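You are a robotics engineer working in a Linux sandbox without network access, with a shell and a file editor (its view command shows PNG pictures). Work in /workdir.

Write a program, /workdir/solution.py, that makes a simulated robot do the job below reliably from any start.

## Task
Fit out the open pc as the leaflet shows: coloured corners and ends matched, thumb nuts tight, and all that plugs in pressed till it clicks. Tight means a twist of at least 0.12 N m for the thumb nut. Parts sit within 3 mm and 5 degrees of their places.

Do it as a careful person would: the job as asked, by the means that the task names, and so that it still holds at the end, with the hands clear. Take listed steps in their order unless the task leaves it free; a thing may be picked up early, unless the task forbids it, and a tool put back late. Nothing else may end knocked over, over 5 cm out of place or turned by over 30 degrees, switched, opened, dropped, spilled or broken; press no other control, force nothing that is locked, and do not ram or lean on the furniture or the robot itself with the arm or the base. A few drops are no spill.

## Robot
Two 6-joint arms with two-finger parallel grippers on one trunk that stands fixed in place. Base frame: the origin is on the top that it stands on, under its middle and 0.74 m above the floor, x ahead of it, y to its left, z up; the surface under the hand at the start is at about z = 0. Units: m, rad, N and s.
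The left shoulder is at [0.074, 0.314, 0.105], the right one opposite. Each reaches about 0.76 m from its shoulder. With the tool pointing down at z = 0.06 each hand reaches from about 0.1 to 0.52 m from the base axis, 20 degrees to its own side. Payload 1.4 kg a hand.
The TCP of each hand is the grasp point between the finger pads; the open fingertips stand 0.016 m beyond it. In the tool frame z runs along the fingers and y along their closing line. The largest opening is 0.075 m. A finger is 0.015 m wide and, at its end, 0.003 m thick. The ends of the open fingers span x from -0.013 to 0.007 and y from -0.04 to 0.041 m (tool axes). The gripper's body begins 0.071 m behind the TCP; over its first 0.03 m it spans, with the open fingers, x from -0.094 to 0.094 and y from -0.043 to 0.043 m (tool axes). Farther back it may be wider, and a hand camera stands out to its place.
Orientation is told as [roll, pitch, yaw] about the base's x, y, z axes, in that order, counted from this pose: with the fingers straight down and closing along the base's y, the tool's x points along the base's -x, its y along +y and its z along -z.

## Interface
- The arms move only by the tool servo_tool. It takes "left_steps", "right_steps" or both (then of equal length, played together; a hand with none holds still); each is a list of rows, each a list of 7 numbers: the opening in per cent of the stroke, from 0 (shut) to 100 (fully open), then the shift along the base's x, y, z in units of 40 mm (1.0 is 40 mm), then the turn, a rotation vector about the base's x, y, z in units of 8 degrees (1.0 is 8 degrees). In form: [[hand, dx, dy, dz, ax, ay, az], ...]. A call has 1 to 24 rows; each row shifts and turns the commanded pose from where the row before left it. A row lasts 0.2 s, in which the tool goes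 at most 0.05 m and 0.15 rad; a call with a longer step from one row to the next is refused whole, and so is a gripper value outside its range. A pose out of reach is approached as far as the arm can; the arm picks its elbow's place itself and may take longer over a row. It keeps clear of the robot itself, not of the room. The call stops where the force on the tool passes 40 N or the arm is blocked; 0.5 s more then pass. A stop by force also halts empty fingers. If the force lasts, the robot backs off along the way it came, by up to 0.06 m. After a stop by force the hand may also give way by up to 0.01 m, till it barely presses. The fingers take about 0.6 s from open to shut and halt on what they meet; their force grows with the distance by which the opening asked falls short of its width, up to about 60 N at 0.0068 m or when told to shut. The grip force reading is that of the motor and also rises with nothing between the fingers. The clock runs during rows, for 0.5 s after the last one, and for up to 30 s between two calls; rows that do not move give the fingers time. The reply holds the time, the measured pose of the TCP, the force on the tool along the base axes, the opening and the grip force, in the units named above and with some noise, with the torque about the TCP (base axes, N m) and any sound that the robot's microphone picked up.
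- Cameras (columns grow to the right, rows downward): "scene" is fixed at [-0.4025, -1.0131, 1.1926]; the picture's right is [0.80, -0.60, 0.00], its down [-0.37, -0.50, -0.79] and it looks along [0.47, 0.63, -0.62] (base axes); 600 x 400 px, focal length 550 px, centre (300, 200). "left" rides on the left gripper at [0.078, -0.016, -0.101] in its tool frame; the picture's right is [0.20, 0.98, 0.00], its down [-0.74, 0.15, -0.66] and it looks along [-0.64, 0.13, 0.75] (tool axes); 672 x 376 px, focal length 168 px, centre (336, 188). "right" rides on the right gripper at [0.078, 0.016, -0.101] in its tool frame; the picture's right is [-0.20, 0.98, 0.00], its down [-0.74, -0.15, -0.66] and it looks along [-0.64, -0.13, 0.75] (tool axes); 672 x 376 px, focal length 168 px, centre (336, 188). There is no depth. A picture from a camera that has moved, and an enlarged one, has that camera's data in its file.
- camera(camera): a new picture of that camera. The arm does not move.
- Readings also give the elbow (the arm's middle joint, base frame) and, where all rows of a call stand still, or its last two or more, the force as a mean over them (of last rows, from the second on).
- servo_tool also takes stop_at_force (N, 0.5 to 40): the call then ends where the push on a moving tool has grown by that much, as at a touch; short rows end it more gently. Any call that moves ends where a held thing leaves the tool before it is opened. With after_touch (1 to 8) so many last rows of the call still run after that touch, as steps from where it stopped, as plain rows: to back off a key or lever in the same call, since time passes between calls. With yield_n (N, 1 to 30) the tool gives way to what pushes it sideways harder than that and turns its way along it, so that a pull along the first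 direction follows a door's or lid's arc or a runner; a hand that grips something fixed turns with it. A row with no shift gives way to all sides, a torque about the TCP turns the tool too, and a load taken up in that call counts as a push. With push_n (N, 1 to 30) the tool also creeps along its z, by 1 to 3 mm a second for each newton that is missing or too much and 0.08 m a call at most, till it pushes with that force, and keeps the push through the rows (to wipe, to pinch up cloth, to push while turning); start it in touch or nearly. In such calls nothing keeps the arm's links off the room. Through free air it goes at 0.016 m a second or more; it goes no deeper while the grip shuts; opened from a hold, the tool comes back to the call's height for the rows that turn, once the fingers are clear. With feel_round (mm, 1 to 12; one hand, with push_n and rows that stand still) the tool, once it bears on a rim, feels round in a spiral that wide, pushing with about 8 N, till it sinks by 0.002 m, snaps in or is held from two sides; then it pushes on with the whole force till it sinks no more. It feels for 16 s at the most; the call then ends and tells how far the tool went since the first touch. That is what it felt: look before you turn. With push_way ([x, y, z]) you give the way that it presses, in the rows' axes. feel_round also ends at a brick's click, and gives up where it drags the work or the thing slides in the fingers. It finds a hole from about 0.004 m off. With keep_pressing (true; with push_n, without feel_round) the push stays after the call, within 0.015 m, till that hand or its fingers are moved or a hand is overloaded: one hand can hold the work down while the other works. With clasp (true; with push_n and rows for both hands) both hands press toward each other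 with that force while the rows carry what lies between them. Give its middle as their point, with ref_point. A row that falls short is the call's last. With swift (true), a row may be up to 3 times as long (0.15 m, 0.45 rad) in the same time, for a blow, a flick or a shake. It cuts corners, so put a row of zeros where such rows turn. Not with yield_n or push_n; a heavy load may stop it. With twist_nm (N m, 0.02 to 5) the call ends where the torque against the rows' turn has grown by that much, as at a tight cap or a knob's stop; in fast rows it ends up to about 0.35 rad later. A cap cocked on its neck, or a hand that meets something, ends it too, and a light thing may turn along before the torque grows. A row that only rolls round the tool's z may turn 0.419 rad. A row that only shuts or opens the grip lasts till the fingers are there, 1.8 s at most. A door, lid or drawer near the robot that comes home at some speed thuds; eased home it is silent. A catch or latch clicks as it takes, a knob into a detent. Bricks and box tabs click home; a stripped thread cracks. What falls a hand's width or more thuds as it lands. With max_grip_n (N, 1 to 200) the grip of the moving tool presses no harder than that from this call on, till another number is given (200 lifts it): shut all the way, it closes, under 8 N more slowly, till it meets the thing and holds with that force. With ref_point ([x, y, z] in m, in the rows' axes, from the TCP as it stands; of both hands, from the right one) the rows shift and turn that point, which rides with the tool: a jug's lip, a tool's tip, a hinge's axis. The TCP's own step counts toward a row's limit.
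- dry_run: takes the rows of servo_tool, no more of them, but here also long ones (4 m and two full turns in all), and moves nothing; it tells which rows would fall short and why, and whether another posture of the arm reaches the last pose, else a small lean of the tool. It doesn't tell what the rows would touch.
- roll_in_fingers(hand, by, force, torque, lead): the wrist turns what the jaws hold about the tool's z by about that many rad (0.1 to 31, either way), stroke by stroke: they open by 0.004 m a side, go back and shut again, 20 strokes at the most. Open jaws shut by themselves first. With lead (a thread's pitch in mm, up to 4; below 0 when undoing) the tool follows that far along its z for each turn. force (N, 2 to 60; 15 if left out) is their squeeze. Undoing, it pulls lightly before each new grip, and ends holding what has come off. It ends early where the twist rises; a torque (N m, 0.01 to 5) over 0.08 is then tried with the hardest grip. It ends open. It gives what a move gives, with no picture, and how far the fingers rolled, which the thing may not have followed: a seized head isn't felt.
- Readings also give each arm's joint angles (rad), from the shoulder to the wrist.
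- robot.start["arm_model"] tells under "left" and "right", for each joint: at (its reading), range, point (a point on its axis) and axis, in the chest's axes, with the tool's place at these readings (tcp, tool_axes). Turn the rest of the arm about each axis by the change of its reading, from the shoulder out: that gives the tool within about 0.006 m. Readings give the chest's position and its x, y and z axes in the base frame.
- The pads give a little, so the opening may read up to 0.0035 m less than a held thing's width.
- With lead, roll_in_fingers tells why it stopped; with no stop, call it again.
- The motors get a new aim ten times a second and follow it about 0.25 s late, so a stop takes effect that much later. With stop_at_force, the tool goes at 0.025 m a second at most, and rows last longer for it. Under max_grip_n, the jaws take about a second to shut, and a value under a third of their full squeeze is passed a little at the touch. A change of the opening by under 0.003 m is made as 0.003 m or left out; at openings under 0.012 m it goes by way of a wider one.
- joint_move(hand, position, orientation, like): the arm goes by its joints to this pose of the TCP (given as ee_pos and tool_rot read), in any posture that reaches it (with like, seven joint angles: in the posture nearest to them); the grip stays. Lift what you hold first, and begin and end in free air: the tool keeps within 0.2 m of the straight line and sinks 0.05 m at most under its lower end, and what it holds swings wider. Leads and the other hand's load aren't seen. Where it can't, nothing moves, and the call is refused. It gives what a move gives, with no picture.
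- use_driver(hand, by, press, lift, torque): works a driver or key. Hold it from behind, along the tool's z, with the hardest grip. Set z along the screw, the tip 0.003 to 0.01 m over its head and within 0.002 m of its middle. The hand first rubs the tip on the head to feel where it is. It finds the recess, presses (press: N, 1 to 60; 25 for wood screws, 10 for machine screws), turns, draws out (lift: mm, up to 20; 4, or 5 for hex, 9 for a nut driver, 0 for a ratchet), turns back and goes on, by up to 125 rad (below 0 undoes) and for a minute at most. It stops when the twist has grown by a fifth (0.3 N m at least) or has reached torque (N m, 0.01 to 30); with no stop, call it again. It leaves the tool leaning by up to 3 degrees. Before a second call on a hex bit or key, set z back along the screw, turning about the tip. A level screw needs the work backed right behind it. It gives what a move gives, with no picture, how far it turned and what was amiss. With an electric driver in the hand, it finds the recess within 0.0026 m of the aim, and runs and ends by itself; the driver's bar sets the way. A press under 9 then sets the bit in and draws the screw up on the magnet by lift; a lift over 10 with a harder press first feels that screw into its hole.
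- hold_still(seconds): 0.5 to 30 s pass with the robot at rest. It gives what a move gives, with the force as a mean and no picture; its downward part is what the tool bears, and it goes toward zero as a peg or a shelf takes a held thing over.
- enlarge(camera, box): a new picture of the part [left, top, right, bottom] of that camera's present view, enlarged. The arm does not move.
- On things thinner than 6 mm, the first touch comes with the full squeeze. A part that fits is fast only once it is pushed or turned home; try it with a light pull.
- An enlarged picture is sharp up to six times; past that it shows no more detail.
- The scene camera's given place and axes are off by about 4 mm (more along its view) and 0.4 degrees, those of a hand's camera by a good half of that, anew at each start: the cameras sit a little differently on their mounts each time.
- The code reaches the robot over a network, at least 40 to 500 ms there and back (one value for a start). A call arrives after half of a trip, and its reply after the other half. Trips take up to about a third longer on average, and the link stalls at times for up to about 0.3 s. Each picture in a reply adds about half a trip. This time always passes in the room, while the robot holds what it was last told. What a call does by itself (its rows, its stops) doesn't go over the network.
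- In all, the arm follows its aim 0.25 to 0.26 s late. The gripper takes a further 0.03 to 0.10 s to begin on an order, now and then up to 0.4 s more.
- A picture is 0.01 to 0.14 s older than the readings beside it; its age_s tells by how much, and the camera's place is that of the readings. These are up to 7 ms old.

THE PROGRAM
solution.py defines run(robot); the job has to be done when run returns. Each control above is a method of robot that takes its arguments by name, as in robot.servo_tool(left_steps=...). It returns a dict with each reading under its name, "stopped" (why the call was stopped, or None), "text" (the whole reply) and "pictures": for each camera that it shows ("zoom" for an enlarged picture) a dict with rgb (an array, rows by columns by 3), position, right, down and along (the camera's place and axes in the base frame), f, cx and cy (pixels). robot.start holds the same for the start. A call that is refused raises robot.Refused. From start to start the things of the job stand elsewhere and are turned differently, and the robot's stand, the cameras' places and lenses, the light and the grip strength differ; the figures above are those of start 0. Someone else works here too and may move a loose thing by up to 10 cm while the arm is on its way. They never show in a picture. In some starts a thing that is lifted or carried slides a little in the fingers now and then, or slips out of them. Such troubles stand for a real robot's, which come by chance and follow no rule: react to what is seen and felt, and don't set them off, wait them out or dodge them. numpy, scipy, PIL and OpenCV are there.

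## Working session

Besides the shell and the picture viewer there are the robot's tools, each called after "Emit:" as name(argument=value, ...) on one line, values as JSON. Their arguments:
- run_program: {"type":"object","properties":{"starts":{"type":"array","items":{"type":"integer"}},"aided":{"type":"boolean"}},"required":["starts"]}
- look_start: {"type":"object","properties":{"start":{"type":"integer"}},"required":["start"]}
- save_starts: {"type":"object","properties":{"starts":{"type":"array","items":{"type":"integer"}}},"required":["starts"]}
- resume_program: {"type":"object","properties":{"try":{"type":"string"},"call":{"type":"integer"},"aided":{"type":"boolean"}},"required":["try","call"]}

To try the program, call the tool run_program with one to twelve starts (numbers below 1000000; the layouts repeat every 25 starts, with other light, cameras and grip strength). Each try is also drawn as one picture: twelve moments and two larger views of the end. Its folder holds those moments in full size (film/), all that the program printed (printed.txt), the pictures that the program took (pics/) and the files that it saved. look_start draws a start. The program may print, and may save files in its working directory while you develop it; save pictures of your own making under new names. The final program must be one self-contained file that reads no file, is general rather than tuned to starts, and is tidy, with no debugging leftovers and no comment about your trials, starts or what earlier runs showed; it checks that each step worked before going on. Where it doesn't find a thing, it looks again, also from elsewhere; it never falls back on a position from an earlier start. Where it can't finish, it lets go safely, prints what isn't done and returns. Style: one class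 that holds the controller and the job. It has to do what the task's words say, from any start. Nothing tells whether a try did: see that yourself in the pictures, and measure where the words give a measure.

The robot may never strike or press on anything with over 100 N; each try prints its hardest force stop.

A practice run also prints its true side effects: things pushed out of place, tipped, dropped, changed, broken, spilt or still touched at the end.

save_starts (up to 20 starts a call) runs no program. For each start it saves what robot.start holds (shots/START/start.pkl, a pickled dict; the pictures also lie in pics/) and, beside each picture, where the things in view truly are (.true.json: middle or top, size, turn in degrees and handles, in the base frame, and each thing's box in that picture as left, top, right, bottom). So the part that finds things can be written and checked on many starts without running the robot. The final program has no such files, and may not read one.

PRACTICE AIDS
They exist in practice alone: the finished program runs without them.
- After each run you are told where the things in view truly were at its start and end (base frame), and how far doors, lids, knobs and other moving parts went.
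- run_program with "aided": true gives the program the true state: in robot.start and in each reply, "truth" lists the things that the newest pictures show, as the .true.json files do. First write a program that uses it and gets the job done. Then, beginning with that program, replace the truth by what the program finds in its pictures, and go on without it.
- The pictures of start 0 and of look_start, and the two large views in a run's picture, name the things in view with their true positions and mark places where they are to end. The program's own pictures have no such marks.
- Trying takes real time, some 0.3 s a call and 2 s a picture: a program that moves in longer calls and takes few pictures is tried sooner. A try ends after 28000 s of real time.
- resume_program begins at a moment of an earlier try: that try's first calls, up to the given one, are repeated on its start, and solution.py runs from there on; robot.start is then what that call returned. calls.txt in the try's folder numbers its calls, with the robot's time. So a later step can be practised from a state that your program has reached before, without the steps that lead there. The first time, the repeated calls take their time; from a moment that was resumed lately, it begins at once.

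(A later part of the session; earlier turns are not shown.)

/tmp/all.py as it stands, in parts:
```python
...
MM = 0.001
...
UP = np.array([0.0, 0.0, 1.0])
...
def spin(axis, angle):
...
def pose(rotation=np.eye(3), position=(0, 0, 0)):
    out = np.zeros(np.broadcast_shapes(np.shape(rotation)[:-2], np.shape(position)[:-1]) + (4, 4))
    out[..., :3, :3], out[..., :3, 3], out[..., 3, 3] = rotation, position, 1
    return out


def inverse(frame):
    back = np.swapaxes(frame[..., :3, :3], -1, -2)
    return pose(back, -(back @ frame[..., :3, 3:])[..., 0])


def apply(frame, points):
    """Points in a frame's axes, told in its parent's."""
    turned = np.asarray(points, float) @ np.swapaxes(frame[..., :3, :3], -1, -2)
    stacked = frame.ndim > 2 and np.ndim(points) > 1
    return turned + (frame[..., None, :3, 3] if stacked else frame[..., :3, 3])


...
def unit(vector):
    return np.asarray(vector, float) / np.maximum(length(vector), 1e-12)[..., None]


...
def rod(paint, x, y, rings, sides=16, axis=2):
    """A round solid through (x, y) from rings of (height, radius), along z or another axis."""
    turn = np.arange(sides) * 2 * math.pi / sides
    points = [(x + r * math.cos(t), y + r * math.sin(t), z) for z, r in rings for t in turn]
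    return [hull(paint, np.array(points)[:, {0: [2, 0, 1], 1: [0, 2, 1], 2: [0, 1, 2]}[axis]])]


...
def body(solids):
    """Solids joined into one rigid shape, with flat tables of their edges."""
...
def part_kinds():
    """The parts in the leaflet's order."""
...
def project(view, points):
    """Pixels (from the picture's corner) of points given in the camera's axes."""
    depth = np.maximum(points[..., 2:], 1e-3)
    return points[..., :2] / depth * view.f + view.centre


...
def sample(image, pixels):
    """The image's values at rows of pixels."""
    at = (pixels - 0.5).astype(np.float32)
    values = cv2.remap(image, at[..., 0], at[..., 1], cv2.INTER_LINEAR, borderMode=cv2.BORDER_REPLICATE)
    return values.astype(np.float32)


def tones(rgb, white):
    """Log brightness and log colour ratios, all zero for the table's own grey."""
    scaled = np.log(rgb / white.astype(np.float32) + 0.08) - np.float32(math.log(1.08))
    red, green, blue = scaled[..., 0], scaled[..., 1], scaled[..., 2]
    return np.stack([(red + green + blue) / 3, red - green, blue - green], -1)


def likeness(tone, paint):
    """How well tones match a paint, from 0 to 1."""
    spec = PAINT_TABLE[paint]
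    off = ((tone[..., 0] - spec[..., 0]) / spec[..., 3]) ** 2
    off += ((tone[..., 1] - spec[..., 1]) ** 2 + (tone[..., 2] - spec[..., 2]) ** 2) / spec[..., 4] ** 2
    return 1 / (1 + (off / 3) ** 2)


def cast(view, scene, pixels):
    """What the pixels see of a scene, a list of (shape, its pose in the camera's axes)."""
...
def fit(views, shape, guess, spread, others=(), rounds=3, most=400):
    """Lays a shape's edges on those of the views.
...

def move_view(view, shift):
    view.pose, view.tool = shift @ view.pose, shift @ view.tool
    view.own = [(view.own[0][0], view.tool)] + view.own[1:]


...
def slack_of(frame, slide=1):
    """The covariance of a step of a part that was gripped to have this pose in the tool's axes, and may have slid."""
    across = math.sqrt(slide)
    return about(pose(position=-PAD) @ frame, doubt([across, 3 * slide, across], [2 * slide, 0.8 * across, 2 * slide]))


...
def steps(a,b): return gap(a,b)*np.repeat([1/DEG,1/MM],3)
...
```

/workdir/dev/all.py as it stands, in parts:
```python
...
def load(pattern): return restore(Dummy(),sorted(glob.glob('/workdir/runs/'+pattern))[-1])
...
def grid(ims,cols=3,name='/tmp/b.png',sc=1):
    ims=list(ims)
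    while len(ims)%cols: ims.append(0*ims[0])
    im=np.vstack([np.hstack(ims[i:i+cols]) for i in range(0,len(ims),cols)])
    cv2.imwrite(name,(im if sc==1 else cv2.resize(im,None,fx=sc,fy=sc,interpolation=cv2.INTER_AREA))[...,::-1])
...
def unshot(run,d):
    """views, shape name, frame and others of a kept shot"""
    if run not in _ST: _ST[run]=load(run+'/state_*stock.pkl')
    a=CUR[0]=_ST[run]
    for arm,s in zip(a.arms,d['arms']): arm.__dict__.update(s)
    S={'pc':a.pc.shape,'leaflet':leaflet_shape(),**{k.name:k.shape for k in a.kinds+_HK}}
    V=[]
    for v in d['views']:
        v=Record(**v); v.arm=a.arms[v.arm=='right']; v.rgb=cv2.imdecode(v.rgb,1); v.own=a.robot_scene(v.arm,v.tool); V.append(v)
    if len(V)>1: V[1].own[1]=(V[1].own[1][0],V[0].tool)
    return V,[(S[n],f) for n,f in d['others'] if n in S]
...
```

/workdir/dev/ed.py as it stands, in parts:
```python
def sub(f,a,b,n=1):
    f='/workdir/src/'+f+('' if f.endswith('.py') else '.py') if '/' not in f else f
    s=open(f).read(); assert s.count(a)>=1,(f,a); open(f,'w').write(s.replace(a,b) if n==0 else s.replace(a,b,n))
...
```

```bash
cd /workdir && cat > /tmp/g1.py <<'EOF'
exec(open('/workdir/dev/all.py').read())
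def gauge(view, shape, frame, others):
    local = inverse(view.pose) @ frame
    facing = unit(inverse(local)[:3, 3] * [1, 1, 0]) * shape.solids[0].points[:, X].max()
    heights = np.arange(-12, 12, 0.25) * MM
    points = apply(local, (spin(Z, np.array([-0.6, -0.3, 0, 0.3, 0.6])) @ facing)[:, None] + heights[:, None] * UP)
    pixels, paint = project(view, points), shape.solids[0].paint
    hit = cast(view, [(shape, local)] + [(s, inverse(view.pose) @ f) for s, f in view.own + others], pixels.reshape(-1, 2))
    shows = (hit.depth > points[..., Z].ravel() - 1.5 * MM) & ((hit.paint != paint) | (hit.thing == 0))
    like = (likeness(tones(sample(view.rgb, pixels), view.white), paint) - 0.3) * shows.reshape(5, -1)
    like = like.mean(0)
    above = np.convolve(np.minimum(like,.3), np.ones(14) / 14/.3, 'valid')
    contrast = np.minimum(above[14:], -above[:-14])
    k = contrast.argmax()
    return heights[k + 14], contrast[k], like
D=pickle.load(open('/tmp/nuts.pk','rb')); R=[]
for i,d in enumerate(D):
    if len(d['views'])<2: continue
    V,others=unshot(d['run'],d); sink=[f for n,f in d['others'] if n=='large heat sink']
    g,c,like=gauge(V[1],part_kinds()[2].shape,d['frame'],others)
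    h=(apply(inverse(sink[0]),d['frame'][:3,3])[Z]-.0058)*1e3 if sink else np.nan
    own=abs(unit(d['frame'][:3,3]-V[0].pose[:3,3])@d['frame'][:3,2]); wit=abs(unit(d['frame'][:3,3]-V[1].pose[:3,3])@d['frame'][:3,2])
    R.append((i,d['run'],d['n'],d['name'],g*1e3,c,h,own,wit,d['seen']))
pickle.dump(R,open('/tmp/R.pk','wb'))
T=[r for r in R if r[-1] and r[3]=='load']
print(len(R),len(T))
c=np.array([r[5] for r in T]); h=np.array([r[6] for r in T]); g=np.array([r[4] for r in T])
print('contrast',np.histogram(c,np.r_[-1,0:1.01:.1])[0])
bins=np.arange(-3,17,1)
print(bins); print(np.histogram(h[c>.5],bins)[0]); print(np.histogram((h+g)[c>.5],bins)[0]);print(np.histogram(h[c<=.5],bins)[0])
H=[r for r in R if not r[-1] and r[3]=='load']; c2=np.array([r[5] for r in H]); g2=np.array([r[4] for r in H])
print('hover contrast',np.histogram(c2,np.r_[-1,0:1.01:.1])[0]); print(np.histogram(g2[c2>.5],np.arange(-9,9.1))[0])
EOF
time python3 /tmp/g1.py
```

```text
Traceback (most recent call last):
  File "/tmp/g1.py", line 19, in <module>
    V,others=unshot(d['run'],d); sink=[f for n,f in d['others'] if n=='large heat sink']
             ~~~~~~^^^^^^^^^^^^
  File "<string>", line 44, in unshot
  File "<string>", line 5, in load
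IndexError: list index out of range

real	0m25.105s
user	0m24.322s
sys	0m0.400s
```

```bash
cd /workdir && sed -i "s|_ST\[run\]=load(run+'/state_\*stock.pkl')|_ST[run]=load('*_'+run.split('_')[1]+'/state_*stock.pkl')|" dev/all.py && time python3 /tmp/g1.py
```

```text
1229 265
contrast [  6  27   8   8  15  15  32 141  13   0   0]
[-3 -2 -1  0  1  2  3  4  5  6  7  8  9 10 11 12 13 14 15 16]
[  0   0   0   1   0   2   8 108   4   2   3   4  16  34   4   0   0   0   0]
[ 0  0  0  0  0  4 49 61  7  0  3 13 17 22  7  1  2  0  0]
[ 1  1  3  6  2  0  7 16  6  2  1  4 14 13  2  1  0  0  0]
hover contrast [ 15  69   9   7  15  16  24 137 186 202   0]
[  1   3   2   5   3   4   9  21 207 246  29   4   1   2   8   3   1   0]
real	0m39.103s
user	0m37.472s
sys	0m0.622s
```

```bash
cd /workdir && cat > /tmp/g2.py <<'EOF'
exec(open('/workdir/dev/all.py').read())
D=pickle.load(open('/tmp/nuts.pk','rb')); R=pickle.load(open('/tmp/R.pk','rb')); shape=part_kinds()[2].shape
def crop(r,S=190):
    d=D[r[0]]; V,others=unshot(d['run'],d); v=V[1]; im=(255*(v.rgb/255.)**.7).astype(np.uint8); L=inverse(v.pose)@d['frame']
    c=project(v,apply(L,[0,0,.008])); k=S/(.05*v.f/L[2,3]); M=np.array([[k,0,S/2-k*c[0]],[0,k,S/2-k*c[1]]]); im=cv2.warpAffine(im,M,(S,S),flags=cv2.INTER_CUBIC)
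    f=unit(inverse(L)[:3,3]*[1,1,0])*.0054
    for h,col in((0,(255,0,255)),(r[4]/1e3,(0,255,255))):
        for p in project(v,apply(L,spin(Z,np.linspace(-1.5,1.5,9))@f+h*UP))@M[:,:2].T+M[:,2]: cv2.circle(im,tuple(np.int32(p)),1,col,-1)
    cv2.putText(im,'%s %d %.1f %.2f'%(r[1][1:3]+'/'+r[1][-2:],r[2],r[4],r[5]),(2,12),0,.42,(255,255,0),1); return im
sel=eval(sys.argv[1]); print(len(sel)); grid([crop(r) for r in sel[:40]],8)
EOF
python3 /tmp/g2.py "[r for r in R if r[3]=='load' and r[5]>.5 and abs(r[4])>2.3]"
```

```text
47
```

View /tmp/b.png

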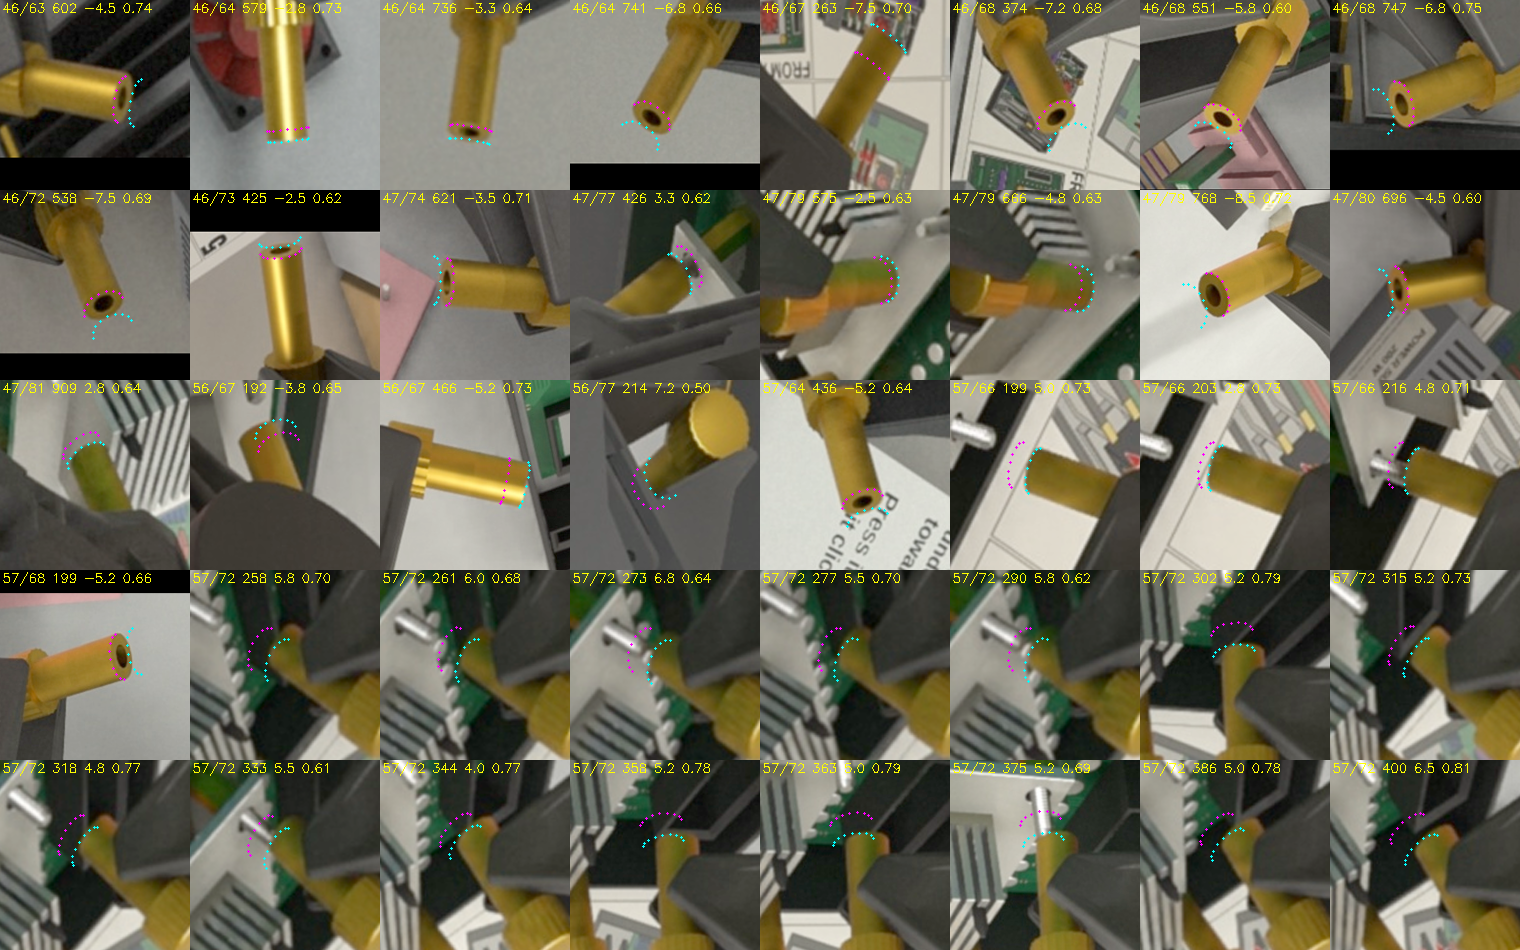

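```bash
cd /workdir && for s in 80 73; do echo "--- $s"; grep -n -B1 -A6 "seated thumb" runs/057_start$s/log.txt | grep -v "register\|anchored" | cut -c1-190 | head -34; done; grep -n "def bedded" -A16 src/*.py | cut -c1-200; grep -n "def aligned" -A8 src/*.py | cut -c1-200;  grep -n "def doubt" -A5 src/*.py | cut -c1-200
```

```text
--- 80
103:[203] seated thumb nut views 2 found 0.50 [-0.2 -0.3 -0.1  0.4 -0.5  4.2]
104-== 2.1 thumb nut
105-[203] plan thumb nut holds [0, 0] ends [0.4 1. ] cost inf
106-[203] plan thumb nut holds [7, 11] ends [0.4 1. ] cost 5.3 left insert
107-[203] plan thumb nut holds [0, 0] ends [0.4 1. ] cost inf
108-[203] plan thumb nut holds [3, 5] ends [0.4 1. ] cost 10.4 right hand_over
109-[203] plan thumb nut holds [15, 5] ends [0.4 1. ] cost 6.8 left hand_over
--
133:[259] seated thumb nut views 2 found 0.44 [-2.1 -5.8  0.   4.  -1.9  2.8]
134-Trying again: the thumb nut does not sit well.
137-[265] plan thumb nut holds [22, 6] ends [0.5 1.1] cost 1.0 left insert
138-[269] inspect thumb nut found 0.44 merit 0.33 [ 2.1  5.7 -0.1 -3.7  2.5  2.3] at [451.8  79.5  34.5] rivals 1.00
139-[269] plan thumb nut holds [21, 5] ends [0.7 1.1] cost 1.4 left insert
--
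213:[528] seated thumb nut views 2 found 0.61 [ 0.9 -0.  -0.1  0.3  0.1  4.7]
216-audit pct 50 90 99 [ 2.5 10.8 49.5  0.4  1.5  9.1]
217-RESULT 0.0:46 1.0:49 2.0:100 2.1:325/3 calls 534 time 1219 cpu 72
--- 73
112:[204] seated thumb nut views 2 found 0.48 [ 0.7  0.6 -0.2 -0.6  0.6  4.5]
113-== 2.1 thumb nut
114-[204] plan thumb nut holds [10, 16] ends [0.4 1.1] cost 2.7 right insert
115-[204] plan thumb nut holds [16, 4] ends [0.4 1.1] cost 4.7 left insert
116-[204] plan thumb nut holds [0, 4] ends [0.4 1.1] cost 6.4 right hand_over
117-The right arm stays as it is: it found no way there; nothing moved.
118-Trying again: the right arm was held up (right hand out of reach, approached as far as the arm can).
--
148:[260] seated thumb nut views 2 found 0.32 [-11.   -9.    0.1   7.4  -4.7   7.5]
149-Trying again: the thumb nut does not sit well.
152-[266] plan thumb nut holds [24, 6] ends [0.8 1.1] cost 1.5 left insert
153-[271] inspect thumb nut found 0.36 merit 0.26 [  2.8  15.2 -80.6  -6.2   7.9   0.5] at [459.3  84.3  35.3] rivals 0.85 1.00
154-[271] plan thumb nut holds [18, 6] ends [0.5 1.2] cost 1.2 left insert
--
174:[318] seated thumb nut views 2 found 0.48 [-0.2 -0.2 -0.3 -0.1 -0.2  4.3]
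175-== 2.2 thumb nut
176-[318] plan thumb nut holds [16, 4] ends [0.4 1. ] cost 6.8 left hand_over
177-[318] plan thumb nut holds [0, 4] ends [0.4 1. ] cost 6.3 right hand_over
178-[323] inspect thumb nut found 0.51 merit 0.36 [ 0.2  0.8 -0.2  0.1  0.  -1.4] at [ 460.  -252.1    5.1] rivals 0.29
179-[334] load thumb nut views 1 found 0.49 width 9.8 [-0.   0.4  0.  -0.6  0.5 -1.4]
180-[334] plan thumb nut holds [1] ends [0.4 1. ] cost 5.6 right hand_over
--
209:[386] seated thumb nut views 2 found 0.42 [-0.5 -1.2  0.5 -0.3 -4.3  3.2]
210-Trying again: the thumb nut does not sit well.
213-[392] plan thumb nut holds [24, 6] ends [0.6 1.3] cost 1.2 left insert
214-[396] inspect thumb nut found 0.41 merit 0.29 [ 1.   0.7 -1.2  8.1  0.3 -0.8] at [383.3 157.6  32.4] rivals 0.91 0.96
215-[396] plan thumb nut holds [24, 5] ends [0.7 1.2] cost 1.3 left insert
--
242:[439] seated thumb nut views 2 found 0.42 [ 0.1 -0.1 -0.4 -0.1 -0.2  4.6]
243-== 2.3 thumb nut
244-[439] plan thumb nut holds [16, 4] ends [0.4 0.5] cost 6.1 left hand_over
245-[444] inspect thumb nut found 0.58 merit 0.43 [ 0.6 -0.6 -0.2 -0.5 -0.3 -1.5] at [177.2  67.8   5.7] rivals 0.23
246-[454] load thumb nut views 1 found 0.55 width 9.8 [-0.   0.3 -0.1 -0.  -0.3 -1. ]
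247-[454] plan thumb nut holds [1] ends [0.4 0.5] cost 5.5 left hand_over
src/d_vision2.py:343:def bedded(kind, frame, slant=2 * DEG):
src/d_vision2.py-344-    """The pose with its tilt, up to slant, and its height put right, where such a thing would rest near there."""
src/d_vision2.py-345-    if kind.round:
src/d_vision2.py-346-        frame, slant = frame @ pose(spin(Z, math.atan2(-frame[Z, Y], -frame[Z, X]))), max(slant, 12 * DEG)
src/d_vision2.py-347-    ups, middle = kind.rests[:, Z], apply(frame, kind.shape.middle)
src/d_vision2.py-348-    up = frame[:3, :3] @ ups[(ups @ frame[Z, :3]).argmax()]
src/d_vision2.py-349-    if not kind.leans or up[Z] > math.cos(slant):
src/d_vision2.py-350-        turn = exp_rot(unit(np.cross(up, UP)) * math.acos(min(up[Z], 1))) @ frame[:3, :3]
src/d_vision2.py-351-        frame = pose(turn, middle - turn @ kind.shape.middle)
src/d_vision2.py-352-    lowest = apply(frame, kind.shape.bulk[0].points)[:, Z].min()
src/d_vision2.py-353-    rise = min(np.r_[0, kind.heights] * MM - lowest, key=abs)
src/d_vision2.py-354-    return shifted(frame, rise * UP) if lowest < 0 or abs(rise) < 4 * MM else frame
src/d_vision2.py-355-
src/d_vision2.py-356-
src/d_vision2.py-357-def aligned(kind, frame, like):
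src/d_vision2.py-358-    """Of the poses in which a thing looks the same, the one nearest to like."""
src/d_vision2.py-359-    same = frame @ (kind.turns if len(kind.turns) <= 4 else pose(spin(Z, np.arange(360) * DEG)))
src/d_vision2.py:357:def aligned(kind, frame, like):
src/d_vision2.py-358-    """Of the poses in which a thing looks the same, the one nearest to like."""
src/d_vision2.py-359-    same = frame @ (kind.turns if len(kind.turns) <= 4 else pose(spin(Z, np.arange(360) * DEG)))
src/d_vision2.py-360-    return same[np.einsum("nij,ij->n", same[:, :3, :3], like[:3, :3]).argmax()]
src/a_head.py:101:def doubt(degrees, millimetres):
src/a_head.py-102-    """The covariance of a step, from its spreads about and along the axes."""
src/a_head.py-103-    return np.diag(np.r_[np.ones(3) * degrees * DEG, np.ones(3) * millimetres * MM] ** 2)
```

```bash
cd /workdir && grep -n -B6 -A2 "held up" runs/057_start73/log.txt | grep -v register | cut -c1-230 | head -40; grep -c "held up" runs/04[67]_*/log.txt runs/05[67]_*/log.txt | grep -v ":0"; grep -n "def visit" -A16 src/g_robot.py; grep -n "def unhindered" -A14 src/g_robot.py
```

```text
58-== 2.0 thumb nut
59-[109] plan thumb nut holds [10, 16] ends [0.5 1. ] cost 2.5 right insert
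60-[109] plan thumb nut holds [16, 4] ends [0.5 1. ] cost 6.9 left hand_over
61-[109] plan thumb nut holds [5, 16] ends [0.5 1. ] cost 5.9 right hand_over
62-[109] plan thumb nut holds [0, 4] ends [0.5 1. ] cost 6.5 right hand_over
63-[115] anchored [-0.  -0.   0.1  0.2 -0.   0.1] F [-0.7 -1.3 -0.1]
64:Trying again: the right arm was held up (right hand out of reach, approached as far as the arm can).
65-[117] anchored [0. 0. 0. 0. 0. 0.] F [0.3 0.  0.7]
66-[119] anchored [0. 0. 0. 0. 0. 0.] F [0.3 0.2 0.2]
67-[121] plan thumb nut holds [10, 15] ends [0.5 1.1] cost 4.7 right insert
68-[121] plan thumb nut holds [15, 4] ends [0.5 1. ] cost 7.1 left hand_over
69-[121] plan thumb nut holds [4, 15] ends [0.6 1.1] cost 6.3 right hand_over
70-[121] plan thumb nut holds [0, 3] ends [0.5 1.1] cost 6.5 right hand_over
71-[127] anchored [-0.1  0.  -0.1  0.2  0.   0.2] F [ 0.   0.7 -0.1]
72:Trying again: the right arm was held up (right hand out of reach, approached as far as the arm can).
73-[129] anchored [0. 0. 0. 0. 0. 0.] F [-0.7 -0.3  0.4]
74-[131] anchored [0. 0. 0. 0. 0. 0.] F [ 0.1  0.5 -0.2]
--
112-[204] seated thumb nut views 2 found 0.48 [ 0.7  0.6 -0.2 -0.6  0.6  4.5]
113-== 2.1 thumb nut
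114-[204] plan thumb nut holds [10, 16] ends [0.4 1.1] cost 2.7 right insert
115-[204] plan thumb nut holds [16, 4] ends [0.4 1.1] cost 4.7 left insert
116-[204] plan thumb nut holds [0, 4] ends [0.4 1.1] cost 6.4 right hand_over
117-The right arm stays as it is: it found no way there; nothing moved.
118:Trying again: the right arm was held up (right hand out of reach, approached as far as the arm can).
119-[213] anchored [0. 0. 0. 0. 0. 0.] F [-0.5 -0.6 -0.1]
120-The right arm stays as it is: it found no way there; nothing moved.
runs/046_start73/log.txt:3
runs/047_start82/log.txt:1
runs/056_start83/log.txt:1
runs/057_start73/log.txt:3
257:    def visit(self, arm, goal, rest):
258-        """Goes to these joint angles if there is a clear way within the arm's reach; tells whether it got there."""
259-        waypoints = self.route(arm, goal)
260-        if waypoints is None:
261-            return False
262-        reply = self.send(arm, self.paced(arm, waypoints), rest)
263-        if reply["stopped"]:
264-            self.unhindered(arm, reply)
265-        return not reply["halt"]
266-
267-    def posture(self, arm, heading, radius, height, tilt):
268-        """Joint angles with the hand at this radius and heading (outward is positive) from its shoulder."""
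269-        turn = spin(Z, arm.side * heading)
270-        place = shoulder(arm.side) * [1, 1, 0] + turn @ [radius, 0, height]
271-        return unchain(arm.side, pose(turn @ spin(Y, -tilt) @ DOWNWARD, place))
272-
273-    def parking(self, arm):
165:    def unhindered(self, arm, reply):
166-        if reply["halt"]:
167-            raise Trouble(f"the {arm.name} arm was held up ({reply['halt']})")
168-
169-    def paced(self, arm, waypoints, pace=1.0):
170-        """Read poses, a row each, that lead through these joint angles, easing in and out."""
171-        corners = np.r_[[unchain(arm.side, arm.aim)], waypoints]
172-        dense = np.concatenate([np.linspace(a, b, 20, endpoint=False) for a, b in zip(corners, corners[1:])]
173-                               + [corners[-1:]])
174-        tools = chain(arm.side, dense).tool
175-        steps = gap(tools[:-1], tools[1:])
176-        effort = np.r_[0, np.cumsum(np.maximum(length(steps[:, :3]) / 0.145, length(steps[:, 3:]) / 0.045) + 1e-9)]
177-        count = max(1, math.ceil(effort[-1] / pace + min(1.5, effort[-1])))
178-        speeds = np.minimum(1, np.minimum(np.arange(count) + 0.8, count - np.arange(count) - 0.3) / 2)
179-        speeds = np.minimum(speeds * effort[-1] / speeds.sum(), 1)
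```

```bash
cd /workdir && sed -n '133,200p' runs/057_start80/log.txt | grep -v "anchored\|plan " | cut -c1-170 | head -44; sed -n 100,165p src/g_robot.py
```

```text
[259] seated thumb nut views 2 found 0.44 [-2.1 -5.8  0.   4.  -1.9  2.8]
Trying again: the thumb nut does not sit well.
[269] inspect thumb nut found 0.44 merit 0.33 [ 2.1  5.7 -0.1 -3.7  2.5  2.3] at [451.8  79.5  34.5] rivals 1.00
[273] inspect thumb nut found 0.46 merit 0.33 [ 0.1  0.1 -0.6 -0.1 -0.3  0.1] at [452.   79.1  34.6] rivals 1.02
[282] load thumb nut views 1 found 0.29 width 15.4 [ 0.5 -2.  -0.1  0.1  0.  -0.5]
[298]    register left found 0.23 [-1.1  0.2 -0.5] [ -7.    3.1 -15.3]
[298]    register left found 0.25 [-0.1  0.1 -1.8] [-12.9   0.8  -9.8]
[298] PC MOVED [ 0.   0.   1.8 13.2 -3.1  0. ]
[299]    register right found 0.13 [ 0.4  0.1 -2.1] [-0.8 -3.1 -9.5]
[299]    register right found 0.20 [-1.6  1.6 -1.7] [-3.3 -7.8 -9.1]
[299] load thumb nut views 2 found 0.22 width 15.4 [-0.3  0.9  0.1  1.7  0.2  0.1]
[302] STOPPED stopped in row 7 (left hand): the held thing left the tool; the commanded pose is now the measured one
Trying again: the thumb nut slipped out of the fingers.
[323] look_for thumb nut 4 [404.   70.3  37. ] up [0. 0. 1.] merit 0.31
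[331]   closer [404.4  69.7  39.6] up [ 0. -0.  1.] merit 0.20
[331] look_for thumb nut 4 nothing
[350] look_for thumb nut 6 [429.5 152.4  31.7] up [-0.3 -0.   1. ] merit 0.18
[358]   closer nothing
[358] look_for thumb nut 6 nothing
[378] look_for thumb nut 6 [406.   70.2  30. ] up [-0. -0.  1.] merit 0.11
[386]   closer [403.9  69.7  39.1] up [-0. -0.  1.] merit 0.25
[392] inspect thumb nut found 0.22 merit 0.15 [  -4.4   -0.5 -179.9   -1.2    0.2    0.9] at [402.9  69.   40. ] rivals 1.00 0.87
[404] load thumb nut views 1 found 0.20 width 15.4 [-0.1  1.1  0.1 -0.6 -0.  -0.4]
[407]    register right found 0.43 [-0.3 -0.6  0.1] [ 1.   1.3 -0.1]
[407] load thumb nut views 2 found 0.15 width 15.4 [-0.   0.7  0.  -0.3 -0.  -0.7]
[410] HEARD thud
[414]    register left found 0.10 [-0.8  0.8  0.7] [ -6.7  -4.6 -10.5]
[414]    register left found 0.19 [0.  0.1 2.4] [-15.8 -16.4  -3.3]
Trying again: the seat of the thumb nut could not be made out.
[433] PC MOVED [  0.    0.  -24.5  10.   42.6   0. ]
[441]    register left found 0.51 [ 0.1  0.  -0. ] [ 1.5 -0.6 -0.7]
[442]    register right found 0.39 [-0.1 -0.  -0.3] [0.8 0.2 0.3]
[442]    register right found 0.38 [-0.1  0.  -0.3] [0.8 0.5 0. ]
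[442] load thumb nut views 2 found 0.03 width 15.4 [-0.   0.3  0.   0.8  0.1 -0.4]
[449]    register right found 0.60 [0.  0.1 0.5] [-0.3  0.7  0.1]
[449] load thumb nut views 2 found 0.47 width 15.4 [  0.6 -45.2  -0.8   3.2   0.3   2.5]
[449] shown thumb nut  found 0.47 choice 0 1.00 0.29 0.31 0.19 0.24 0.20 0.28
[456]    register right found 0.47 [-0.2 -0.2  0.3] [ 1.6  0.4 -0.5]
[456] load thumb nut views 2 found 0.38 width 15.4 [ 0.1 -0.9 -0.  -0.2 -0.   0.3]
[459] offer found 0.45 [ 1.  -0.9 -0.3 -0.2  0.4  1.2]
[463] offer found 0.49 [-0.2  0.1  0.1 -0.1  0.3  0.2]
[472] load thumb nut views 1 found 0.30 width 9.8 [ 0.2 -0.9  0.1  1.9 -0.5 -0.8]
[479]    register left found 0.39 [-0.2 -0.2  0.9] [-0.6 -1.2  1.5]
[479] load thumb nut views 2 found 0.52 width 9.8 [ 0.4  0.   0.4  0.4  0.  -0.5]
        return [(thing.shape, thing.pose) for thing in self.present(without)]

    def chart(self, *without):
        self.levels = relief(self.scene(without), self.ground)

    def room(self, arm, joints, opening, load=None, company=None):
        """The least distance of the arm and its load from the things and from company, at each row of joints."""
        links = self.links(arm, joints)
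        hand = hand_skin(arm.side)
        points = hand_points(arm.side, links.tool, opening)
        room = (room_over(self.levels, points, np.where(hand.room > 0, 1, 2.5)) - hand.room).min(-1)
        _, upper, elbow, pitch, wrist, _ = np.moveaxis(links.points[..., None, :], -3, 0)
        limbs = np.concatenate([elbow + k * (pitch - elbow) for k in np.linspace(0, 1, 6)] + [wrist], -2)
        room = np.minimum(room, room_over(self.levels, limbs).min(-1) - 0.04)
        rough = points[..., hand.room > 3 * MM, :]
        if load:
            carried = apply(links.tool @ load.pose, load.part.shape.skin)
            room = np.minimum(room, room_over(self.levels, carried).min(-1))
            rough = np.concatenate([rough, carried], -2)
        room = np.minimum(room, room_along(upper, elbow, rough).min(-1) - 0.04)
        room = np.minimum(room, 1.5 * room_to_trunk(arm.side, joints, opening))
        if company:
            room = np.minimum(room, self.room_from(company, np.concatenate([points, rough], -2), limbs))
        return room

    def room_from(self, arm, points, limbs):
        """The least distance of each row of points, and of limbs around them, from this arm."""
        links = self.links(arm, arm.joints)
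        joints = np.r_[links.points[1:5], [apply(links.tool, [-0.044, 0, -0.1])]]
        bones = list(zip(joints, joints[1:]))
        room = np.min([room_along(a, b, limbs).min(-1) - 0.09 for a, b in bones]
                      + [room_along(a, b, points[..., ::5, :]).min(-1) - 0.055 for a, b in bones[:3]], 0)
        near = length(points[:, 0] - links.tool[:3, 3]) < 0.35
        if near.any():
            local = apply(inverse(links.tool), points[near])
            beside = room_beside(hand_solids(arm.side, round(arm.width, 3)), local)
            if arm.load:
                beside = np.minimum(beside, room_beside(arm.load.part.shape.bulk, apply(inverse(arm.load.pose), local)))
            room[near] = np.minimum(room[near], beside.min(-1))
        return room

    # ------------------------------------------------------------ moving

    def send(self, arm, aims, rest=0, **options):
        """Commands these read poses, a row each; gives the reply of the last call."""
        aims = np.concatenate([[arm.aim], aims, np.repeat([aims[-1] if len(aims) else arm.aim], rest, 0)])
        moves = gap(aims[:-1], aims[1:])
        counts = np.int32(np.maximum(length(moves[:, :3]) / 0.149, length(moves[:, 3:]) / 0.049)) + 1
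        aims = np.concatenate([aims[:1]] + [nudged(aim, np.outer(np.arange(1, count + 1) / count, move))
                                            for aim, move, count in zip(aims, moves, counts)])
        turns = log_rot(aims[1:, :3, :3] @ np.swapaxes(aims[:-1, :3, :3], 1, 2)) / (8 * DEG)
        shifts = np.diff(aims[:, :3, 3], axis=0) / 0.04
        rows = np.c_[np.full(len(turns), arm.opening / STROKE * 100), shifts, turns]
        for first in range(0, len(rows), 24):
            reply = self.note(self.robot.servo_tool(**{arm.name + "_steps": rows[first:first + 24].tolist()}, **options))
            arm.aim = aims[first:first + 25][-1]
            audit(arm, reply)  #dbg
            reply["halt"] = reply["stopped"] or next((key for key in reply if "out of reach" in key), None)
            if reply["halt"]:
                self.anchor(arm)
                break
        if arm.load and "left the tool" in str(reply["halt"]):
            self.miss_load(arm)
        return reply

    def unhindered(self, arm, reply):
```

```bash
cd /workdir && cp -r src src_c16b 2>/dev/null; rm -rf src_c16b; cat dev/ed.py; python3 - <<'EOF'
exec(open('/workdir/dev/ed.py').read())
sub('d_vision2','''def move_view(view, shift):''','''def gauge(view, shape, frame, others):
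    """How clearly a view shows the foot of a round shape, and how far up its axis from where this pose has it."""
    to_camera, shaft = inverse(view.pose), shape.solids[0]
    eye, heights = apply(inverse(frame), view.pose[:3, 3]), np.arange(-12, 12, 0.25) * MM
    facing = spin(Z, np.linspace(-0.6, 0.6, 5)) @ unit(eye * [1, 1, 0]) * shaft.points[:, X].max()
    points = apply(to_camera @ frame, facing[:, None] + heights[:, None] * UP)
    pixels = project(view, points)
    hit = cast(view, [(s, to_camera @ f) for s, f in [(shape, frame), *view.own, *others]], pixels.reshape(-1, 2))
    shows = (hit.depth > points[..., Z].ravel() - 1.5 * MM) & ((hit.paint != shaft.paint) | (hit.thing == 0))
    like = likeness(tones(sample(view.rgb, pixels), view.white), shaft.paint) / 0.3 - 1
    runs = np.convolve(np.minimum((like * shows.reshape(like.shape)).mean(0), 1), np.ones(14) / 14, "valid")
    contrast = np.minimum(runs[14:], -runs[:-14]) * (0 < unit(eye)[Z] < 0.85)
    return contrast.max(), heights[14 + contrast.argmax()]


def fit_round(views, shape, guess, spread, others):
    """Fits a round shape, whose edges tell little of where it is along its axis: that goes by its foot, or stays."""
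    contrast, rise = max(gauge(view, shape, guess, others) for view in views)
    pinned = spread - 0.999 * np.outer(spread[5], spread[5]) / spread[5, 5]
    return fit(views, shape, guess @ pose(position=rise * (contrast > 0.5) * UP), pinned, others, 5)


def move_view(view, shift):''')
EOF
cat > /tmp/g3.py <<'EOF'
exec(open('/workdir/dev/all.py').read())
D=pickle.load(open('/tmp/nuts.pk','rb')); shape=part_kinds()[2].shape
mk=lambda top,r:body(rod("yellow", 0, 0, [(0, 5.4), (26.1, 5.4)], 24) + rod("yellow", 0, 0, [(26.1, r), (38, top)], 24))
shapes=[shape,mk(8.0,8.3),mk(7.85,8.3)]
out=[]
for i,d in enumerate(D):
    if d['name']!='load' or i%2!=int(sys.argv[1]) or not (d['seen'] or i%6<2): continue
    V,others=unshot(d['run'],d); sink=[f for n,f in d['others'] if n=='large heat sink']; F=d['frame']
    G=[gauge(v,shape,F,others) for v in V]; lp=inverse(V[0].tool)@F
    own=abs(unit(F[:3,3]-V[0].pose[:3,3])@F[:3,2]); H=lambda f:(apply(inverse(sink[0]),f[:3,3])[Z]-.0058)*1e3 if sink else np.nan
    old=fit(V,shape,F,slack_of(lp)/6,others,5); new=[fit_round(V,s,F,slack_of(lp)/6,others) for s in shapes]
    out.append(dict(i=i,run=d['run'],n=d['n'],G=G,own=own,h=H(F),hn=[H(s.pose) for s in new],old=old.found,new=[s.found for s in new],seen=d['seen'],move=steps(F,new[1].pose)))
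pickle.dump(out,open('/tmp/G%s.pk'%sys.argv[1],'wb'))
EOF
time (python3 /tmp/g3.py 0 & python3 /tmp/g3.py 1; wait)
```

```text
def sub(f,a,b,n=1):
    f='/workdir/src/'+f+('' if f.endswith('.py') else '.py') if '/' not in f else f
    s=open(f).read(); assert s.count(a)>=1,(f,a); open(f,'w').write(s.replace(a,b) if n==0 else s.replace(a,b,n))
def between(f,a,b,new):
    f='/workdir/src/'+f+('' if f.endswith('.py') else '.py') if '/' not in f else f
    s=open(f).read(); i=s.index(a); j=s.index(b,i+1) if b else len(s); open(f,'w').write(s[:i]+new+s[j:])
real	0m53.177s
user	1m38.838s
sys	0m1.423s
```

```bash
cd /workdir && cat > /tmp/g4.py <<'EOF'
import pickle,numpy as np
np.set_printoptions(precision=2,suppress=True,linewidth=200)
O=sorted(pickle.load(open('/tmp/G0.pk','rb'))+pickle.load(open('/tmp/G1.pk','rb')),key=lambda o:o['i'])
own=np.array([o['own'] for o in O]); old=np.array([o['old'] for o in O]); new=np.array([o['new'] for o in O])
for lo,hi in((0,.3),(.3,.6),(.6,.85),(.85,.95),(.95,1)):
    m=(own>lo)&(own<=hi); print(lo,hi,m.sum(),'old',old[m].mean().round(3),'new',new[m].mean(0),'low',(old[m]<.2).sum(),(new[m]<.2).sum(0),'own gauge',np.mean([o['G'][0][0]>.5 for o,k in zip(O,m) if k]).round(2),'any',np.mean([max(o['G'])[0]>.5 for o,k in zip(O,m) if k]).round(2))
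B=[o for o in O if len(o['G'])>1 and min(g[0] for g in o['G'])>.5]; print('both',len(B),np.percentile([(o['G'][0][1]-o['G'][1][1])*1e3 for o in B],[1,10,50,90,99]))
T=[o for o in O if o['seen']]; bins=np.arange(-3,17); print(bins); print(np.histogram([o['h'] for o in T],bins)[0]); print(np.histogram([o['hn'][1] for o in T],bins)[0])
for o in T:
    if 5.6<o['hn'][1]<9 or o['hn'][1]<3 or 5.6<o['h']<8.5: print(o['i'],o['run'],o['n'],'h %.1f -> %.1f'%(o['h'],o['hn'][1]),'own %.2f'%o['own'],[(round(c,2),round(g*1e3,1)) for c,g in o['G']],'f %.2f %.2f'%(o['old'],o['new'][1]),o['seen'][-1][13:52])
EOF
python3 /tmp/g4.py | sed 's/np.float64//g' | cut -c1-170
```

```text
0 0.3 126 old 0.361 new [0.36 0.35 0.35] low 7 [ 9 11 11] own gauge 0.63 any 0.9
0.3 0.6 39 old 0.382 new [0.36 0.36 0.37] low 2 [3 3 2] own gauge 0.59 any 0.69
0.6 0.85 209 old 0.398 new [0.39 0.38 0.38] low 1 [3 3 4] own gauge 0.6 any 0.89
0.85 0.95 31 old 0.332 new [0.33 0.32 0.32] low 4 [4 4 4] own gauge 0.0 any 0.45
0.95 1 196 old 0.336 new [0.33 0.33 0.32] low 21 [18 18 18] own gauge 0.0 any 0.51
both 140 [-1.75 -0.75  0.25  1.    2.4 ]
[-3 -2 -1  0  1  2  3  4  5  6  7  8  9 10 11 12 13 14 15 16]
[  1   1   3   7   2   2  15 124  10   4   4   8  30  47   6   1   0   0   0]
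[ 1  1  3  6  2  4 49 85 12  0  4 14 31 40  8  3  2  0  0]
150 046_start66 257 h 5.6 -> 5.8 own 0.16 [((0.6), (0.2)), ((-0.0), (-8.5))] f 0.10 0.07 [-0.2 -0.2 -0.1 -7.5 -4.5  6.1] height 
156 046_start66 305 h 0.6 -> 0.6 own 0.15 [((0.11), (1.0)), ((0.01), (-1.0))] f 0.11 0.10 [ 0.8 -0.4 -0.2  2.8  5.2  0.9] height 
206 046_start67 319 h 1.3 -> 1.3 own 0.99 [((-0.0), (-8.5)), ((-0.0), (-8.5))] f 0.36 0.35 [-0.5 -0.7  0.3  4.2 -6.1  0.6] height 
429 046_start72 657 h 4.6 -> 2.3 own 0.22 [((0.53), (-0.5)), ((0.62), (-2.3))] f 0.31 0.24 [-0.  -0.5 -0.2 -0.1  1.7  4.3] height 
513 047_start75 278 h -0.6 -> -0.6 own 0.28 [((-0.0), (-8.5)), ((0.01), (-0.2))] f 0.12 0.12 [-0.9 -0.   0.3  2.2 -4.7 -1.1] height 
593 047_start77 366 h 9.0 -> 8.5 own 0.99 [((-0.0), (-8.5)), ((0.68), (-0.5))] f 0.41 0.38 [ 0.5 -1.9 -0.6  1.8 -0.2  8.8] height 
595 047_start77 387 h 9.2 -> 8.7 own 0.99 [((-0.0), (-8.5)), ((0.68), (-0.5))] f 0.18 0.17 [ 1.5 -1.  -0.6 -1.8 -1.4  9.1] height 
649 047_start78 619 h 3.7 -> 2.7 own 0.62 [((0.37), (0.0)), ((0.56), (-1.0))] f 0.45 0.39 [ 0.4 -0.5 -0.  -1.7  0.2  3.5] height 
687 047_start79 707 h 6.7 -> 10.5 own 0.29 [((0.83), (3.8)), ((-0.12), (5.5))] f 0.25 0.25 [-0.2 -0.4 -0.1  2.6  1.4  6.6] height 
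735 047_start80 568 h 7.7 -> 7.7 own 0.19 [((0.26), (3.0)), ((-0.0), (-8.5))] f 0.30 0.26 [ 1.1 -0.2  0.9  4.7  1.4  7.3] height 
805 047_start81 778 h 0.3 -> 0.3 own 0.99 [((-0.0), (-8.5)), ((-0.0), (-8.5))] f 0.14 0.20 [ 0.4  0.3 -0.1 -1.1  2.   0.3] height 
807 047_start81 800 h 0.1 -> 0.1 own 0.99 [((-0.0), (-8.5)), ((-0.0), (-8.5))] f 0.16 0.14 [ 0.   0.6  0.4 -1.7  1.4  0.1] height 
813 047_start81 846 h 0.1 -> 0.1 own 0.99 [((-0.0), (-8.5)), ((-0.0), (-8.5))] f 0.22 0.21 [ 0.2  0.3  0.2 -2.3  0.  -0.1] height 
815 047_start81 870 h -0.1 -> -0.1 own 0.99 [((-0.0), (-8.5)), ((-0.0), (-8.5))] f 0.21 0.23 [-0.1  0.4 -0.  -2.   0.6 -0.2] height 
817 047_start81 898 h -0.1 -> -0.1 own 0.99 [((-0.0), (-8.5)), ((0.0), (-8.5))] f 0.18 0.18 [ 0.2  0.2 -0.  -1.6  2.  -0.4] height 
907 047_start84 439 h 4.6 -> 5.8 own 0.25 [((-0.0), (-8.5)), ((0.56), (1.2))] f 0.30 0.25 [ 0.3 -0.5  0.2  0.8 -1.2  4.6] height 
915 047_start84 582 h 7.7 -> 7.7 own 0.98 [((0.0), (-8.5)), ((0.32), (2.0))] f 0.23 0.24 [ 0.  -2.1  0.2  3.4  0.   7.2] height 
958 047_start85 698 h 3.6 -> 2.9 own 0.65 [((0.25), (0.8)), ((0.54), (-0.8))] f 0.36 0.35 [ 0.3 -0.2 -0.1 -1.7  0.4  3.8] height 
972 056_start67 207 h -1.4 -> -1.4 own 1.00 [((-0.0), (-8.5)), ((-0.57), (1.0))] f 0.26 0.25 [ 3.1  3.2  0.8 -5.6  2.7 -2.1] height 
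1031 056_start77 418 h 1.9 -> 1.9 own 1.00 [((-0.0), (-8.5)), ((-0.0), (1.8))] f 0.18 0.15 [ 0.1  0.5 -0.6 -2.   0.2  2.1] height 
1130 056_start81 425 h 9.0 -> 9.0 own 0.99 [((-0.0), (-8.5)), ((0.22), (2.3))] f 0.27 0.25 [ 0.  -0.7 -0.2  1.1  0.2  8.8] height 
1132 056_start81 443 h 8.5 -> 8.5 own 0.99 [((-0.0), (-8.5)), ((0.38), (1.8))] f 0.27 0.26 [-0.1 -0.4 -0.4  0.   0.1  8.4] height 
1134 056_start81 459 h 8.4 -> 8.4 own 0.99 [((-0.0), (-8.5)), ((0.27), (2.3))] f 0.27 0.24 [-0.1 -1.3 -0.1  1.2  0.5  8.4] height 
1136 056_start81 478 h 8.4 -> 8.4 own 0.99 [((-0.0), (-8.5)), ((0.41), (1.8))] f 0.29 0.28 [-0.4 -1.  -0.3  0.9  0.1  8. ] height 
1138 056_start81 493 h -2.4 -> -2.4 own 0.99 [((-0.0), (-8.5)), ((0.04), (2.8))] f 0.38 0.35 [-0.   0.2  0.  -2.5  1.6 -2.2] height 
1264 057_start72 129 h 9.9 -> 8.9 own 0.27 [((-0.0), (-8.5)), ((0.6), (-1.0))] f 0.39 0.34 [-0.2 -0.1  0.   0.9  0.2 10.1] height 
1282 057_start72 273 h 7.1 -> 13.8 own 0.96 [((-0.0), (-8.5)), ((0.64), (6.8))] f 0.20 0.18 [ 1.7  0.8 -0.3 -1.4  5.1  6.8] height 
1284 057_start72 290 h 7.6 -> 13.3 own 0.96 [((-0.0), (-8.5)), ((0.62), (5.8))] f 0.20 0.22 [ 2.   0.8  0.1 -1.5  5.4  7. ] height 
1290 057_start72 333 h 6.6 -> 12.1 own 0.97 [((-0.0), (-8.5)), ((0.61), (5.5))] f 0.15 0.19 [ 0.1 -0.8  0.2  2.6 -1.1  6.3] height 
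1296 057_start72 375 h 6.5 -> 11.8 own 0.97 [((-0.0), (-8.5)), ((0.69), (5.2))] f 0.12 0.23 [ 0.6 -0.4  0.1  1.2  0.1  5.8] height 
1302 057_start72 420 h 5.6 -> 11.3 own 0.97 [((-0.0), (-8.5)), ((0.7), (5.8))] f 0.15 0.22 [ 0.  -1.  -0.3  0.7  1.8  4.7] height 
1343 057_start73 433 h 2.6 -> 2.7 own 0.81 [((0.55), (0.0)), ((0.54), (1.0))] f 0.30 0.31 [ 0.6  0.2 -0.5  0.4 -0.2  2.5] height 
1392 057_start77 147 h 9.3 -> 8.6 own 0.98 [((-0.0), (-8.5)), ((0.66), (-0.8))] f 0.36 0.31 [ 0.1 -0.8 -0.1  2.3 -0.1  9.5] height 
1396 057_start77 182 h 0.0 -> 0.0 own 0.98 [((-0.0), (-8.5)), ((-0.0), (-8.5))] f 0.25 0.21 [-0.2 -0.5 -0.2 -0.8 -2.1 -0.2] height 
1398 057_start77 202 h 0.3 -> 0.3 own 0.98 [((-0.0), (-8.5)), ((-0.0), (-8.5))] f 0.35 0.31 [-0.7  2.3 -0.4 -3.  -3.   0.3] height 
1404 057_start77 246 h 9.2 -> 8.7 own 0.98 [((-0.0), (-8.5)), ((0.68), (-0.5))] f 0.36 0.34 [-0.5 -1.3  0.1  0.  -0.5  9.2] height 
1406 057_start77 263 h 9.3 -> 8.6 own 0.99 [((-0.0), (-8.5)), ((0.68), (-0.8))] f 0.34 0.38 [-0.3 -0.2 -0.  -0.2 -0.5  9.4] height 
1408 057_start77 284 h 9.6 -> 8.6 own 0.98 [((-0.0), (-8.5)), ((0.62), (-1.0))] f 0.34 0.35 [ 0.1 -1.4 -0.1  0.  -0.3  9.7] height 
1410 057_start77 302 h 9.3 -> 8.6 own 0.98 [((-0.0), (-8.5)), ((0.71), (-0.8))] f 0.27 0.25 [ 0.1 -1.5  0.2  2.5 -0.6  9.2] height 
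1412 057_start77 321 h 8.7 -> 8.0 own 0.98 [((-0.0), (-8.5)), ((0.62), (-0.8))] f 0.34 0.31 [-0.4 -1.1  0.2  1.5  1.3  9.2] height 
1418 057_start77 365 h 8.4 -> 7.6 own 0.99 [((-0.0), (-8.5)), ((0.62), (-0.8))] f 0.31 0.30 [-0.8 -1.5 -0.1  0.3 -0.3  8.5] height 
1420 057_start77 385 h 8.7 -> 8.2 own 0.99 [((-0.0), (-8.5)), ((0.67), (-0.5))] f 0.31 0.32 [-0.7 -1.2  0.  -0.5 -1.   9. ] height 
1422 057_start77 401 h 8.6 -> 8.1 own 0.99 [((-0.0), (-8.5)), ((0.61), (-0.5))] f 0.34 0.32 [-0.1 -1.9 -0.3  0.3  0.3  8.6] height 
1452 057_start79 297 h 6.7 -> 10.5 own 0.29 [((0.76), (3.8)), ((0.41), (1.0))] f 0.26 0.27 [-0.  -0.6 -0.3  1.9 -1.1  6.3] height 
```

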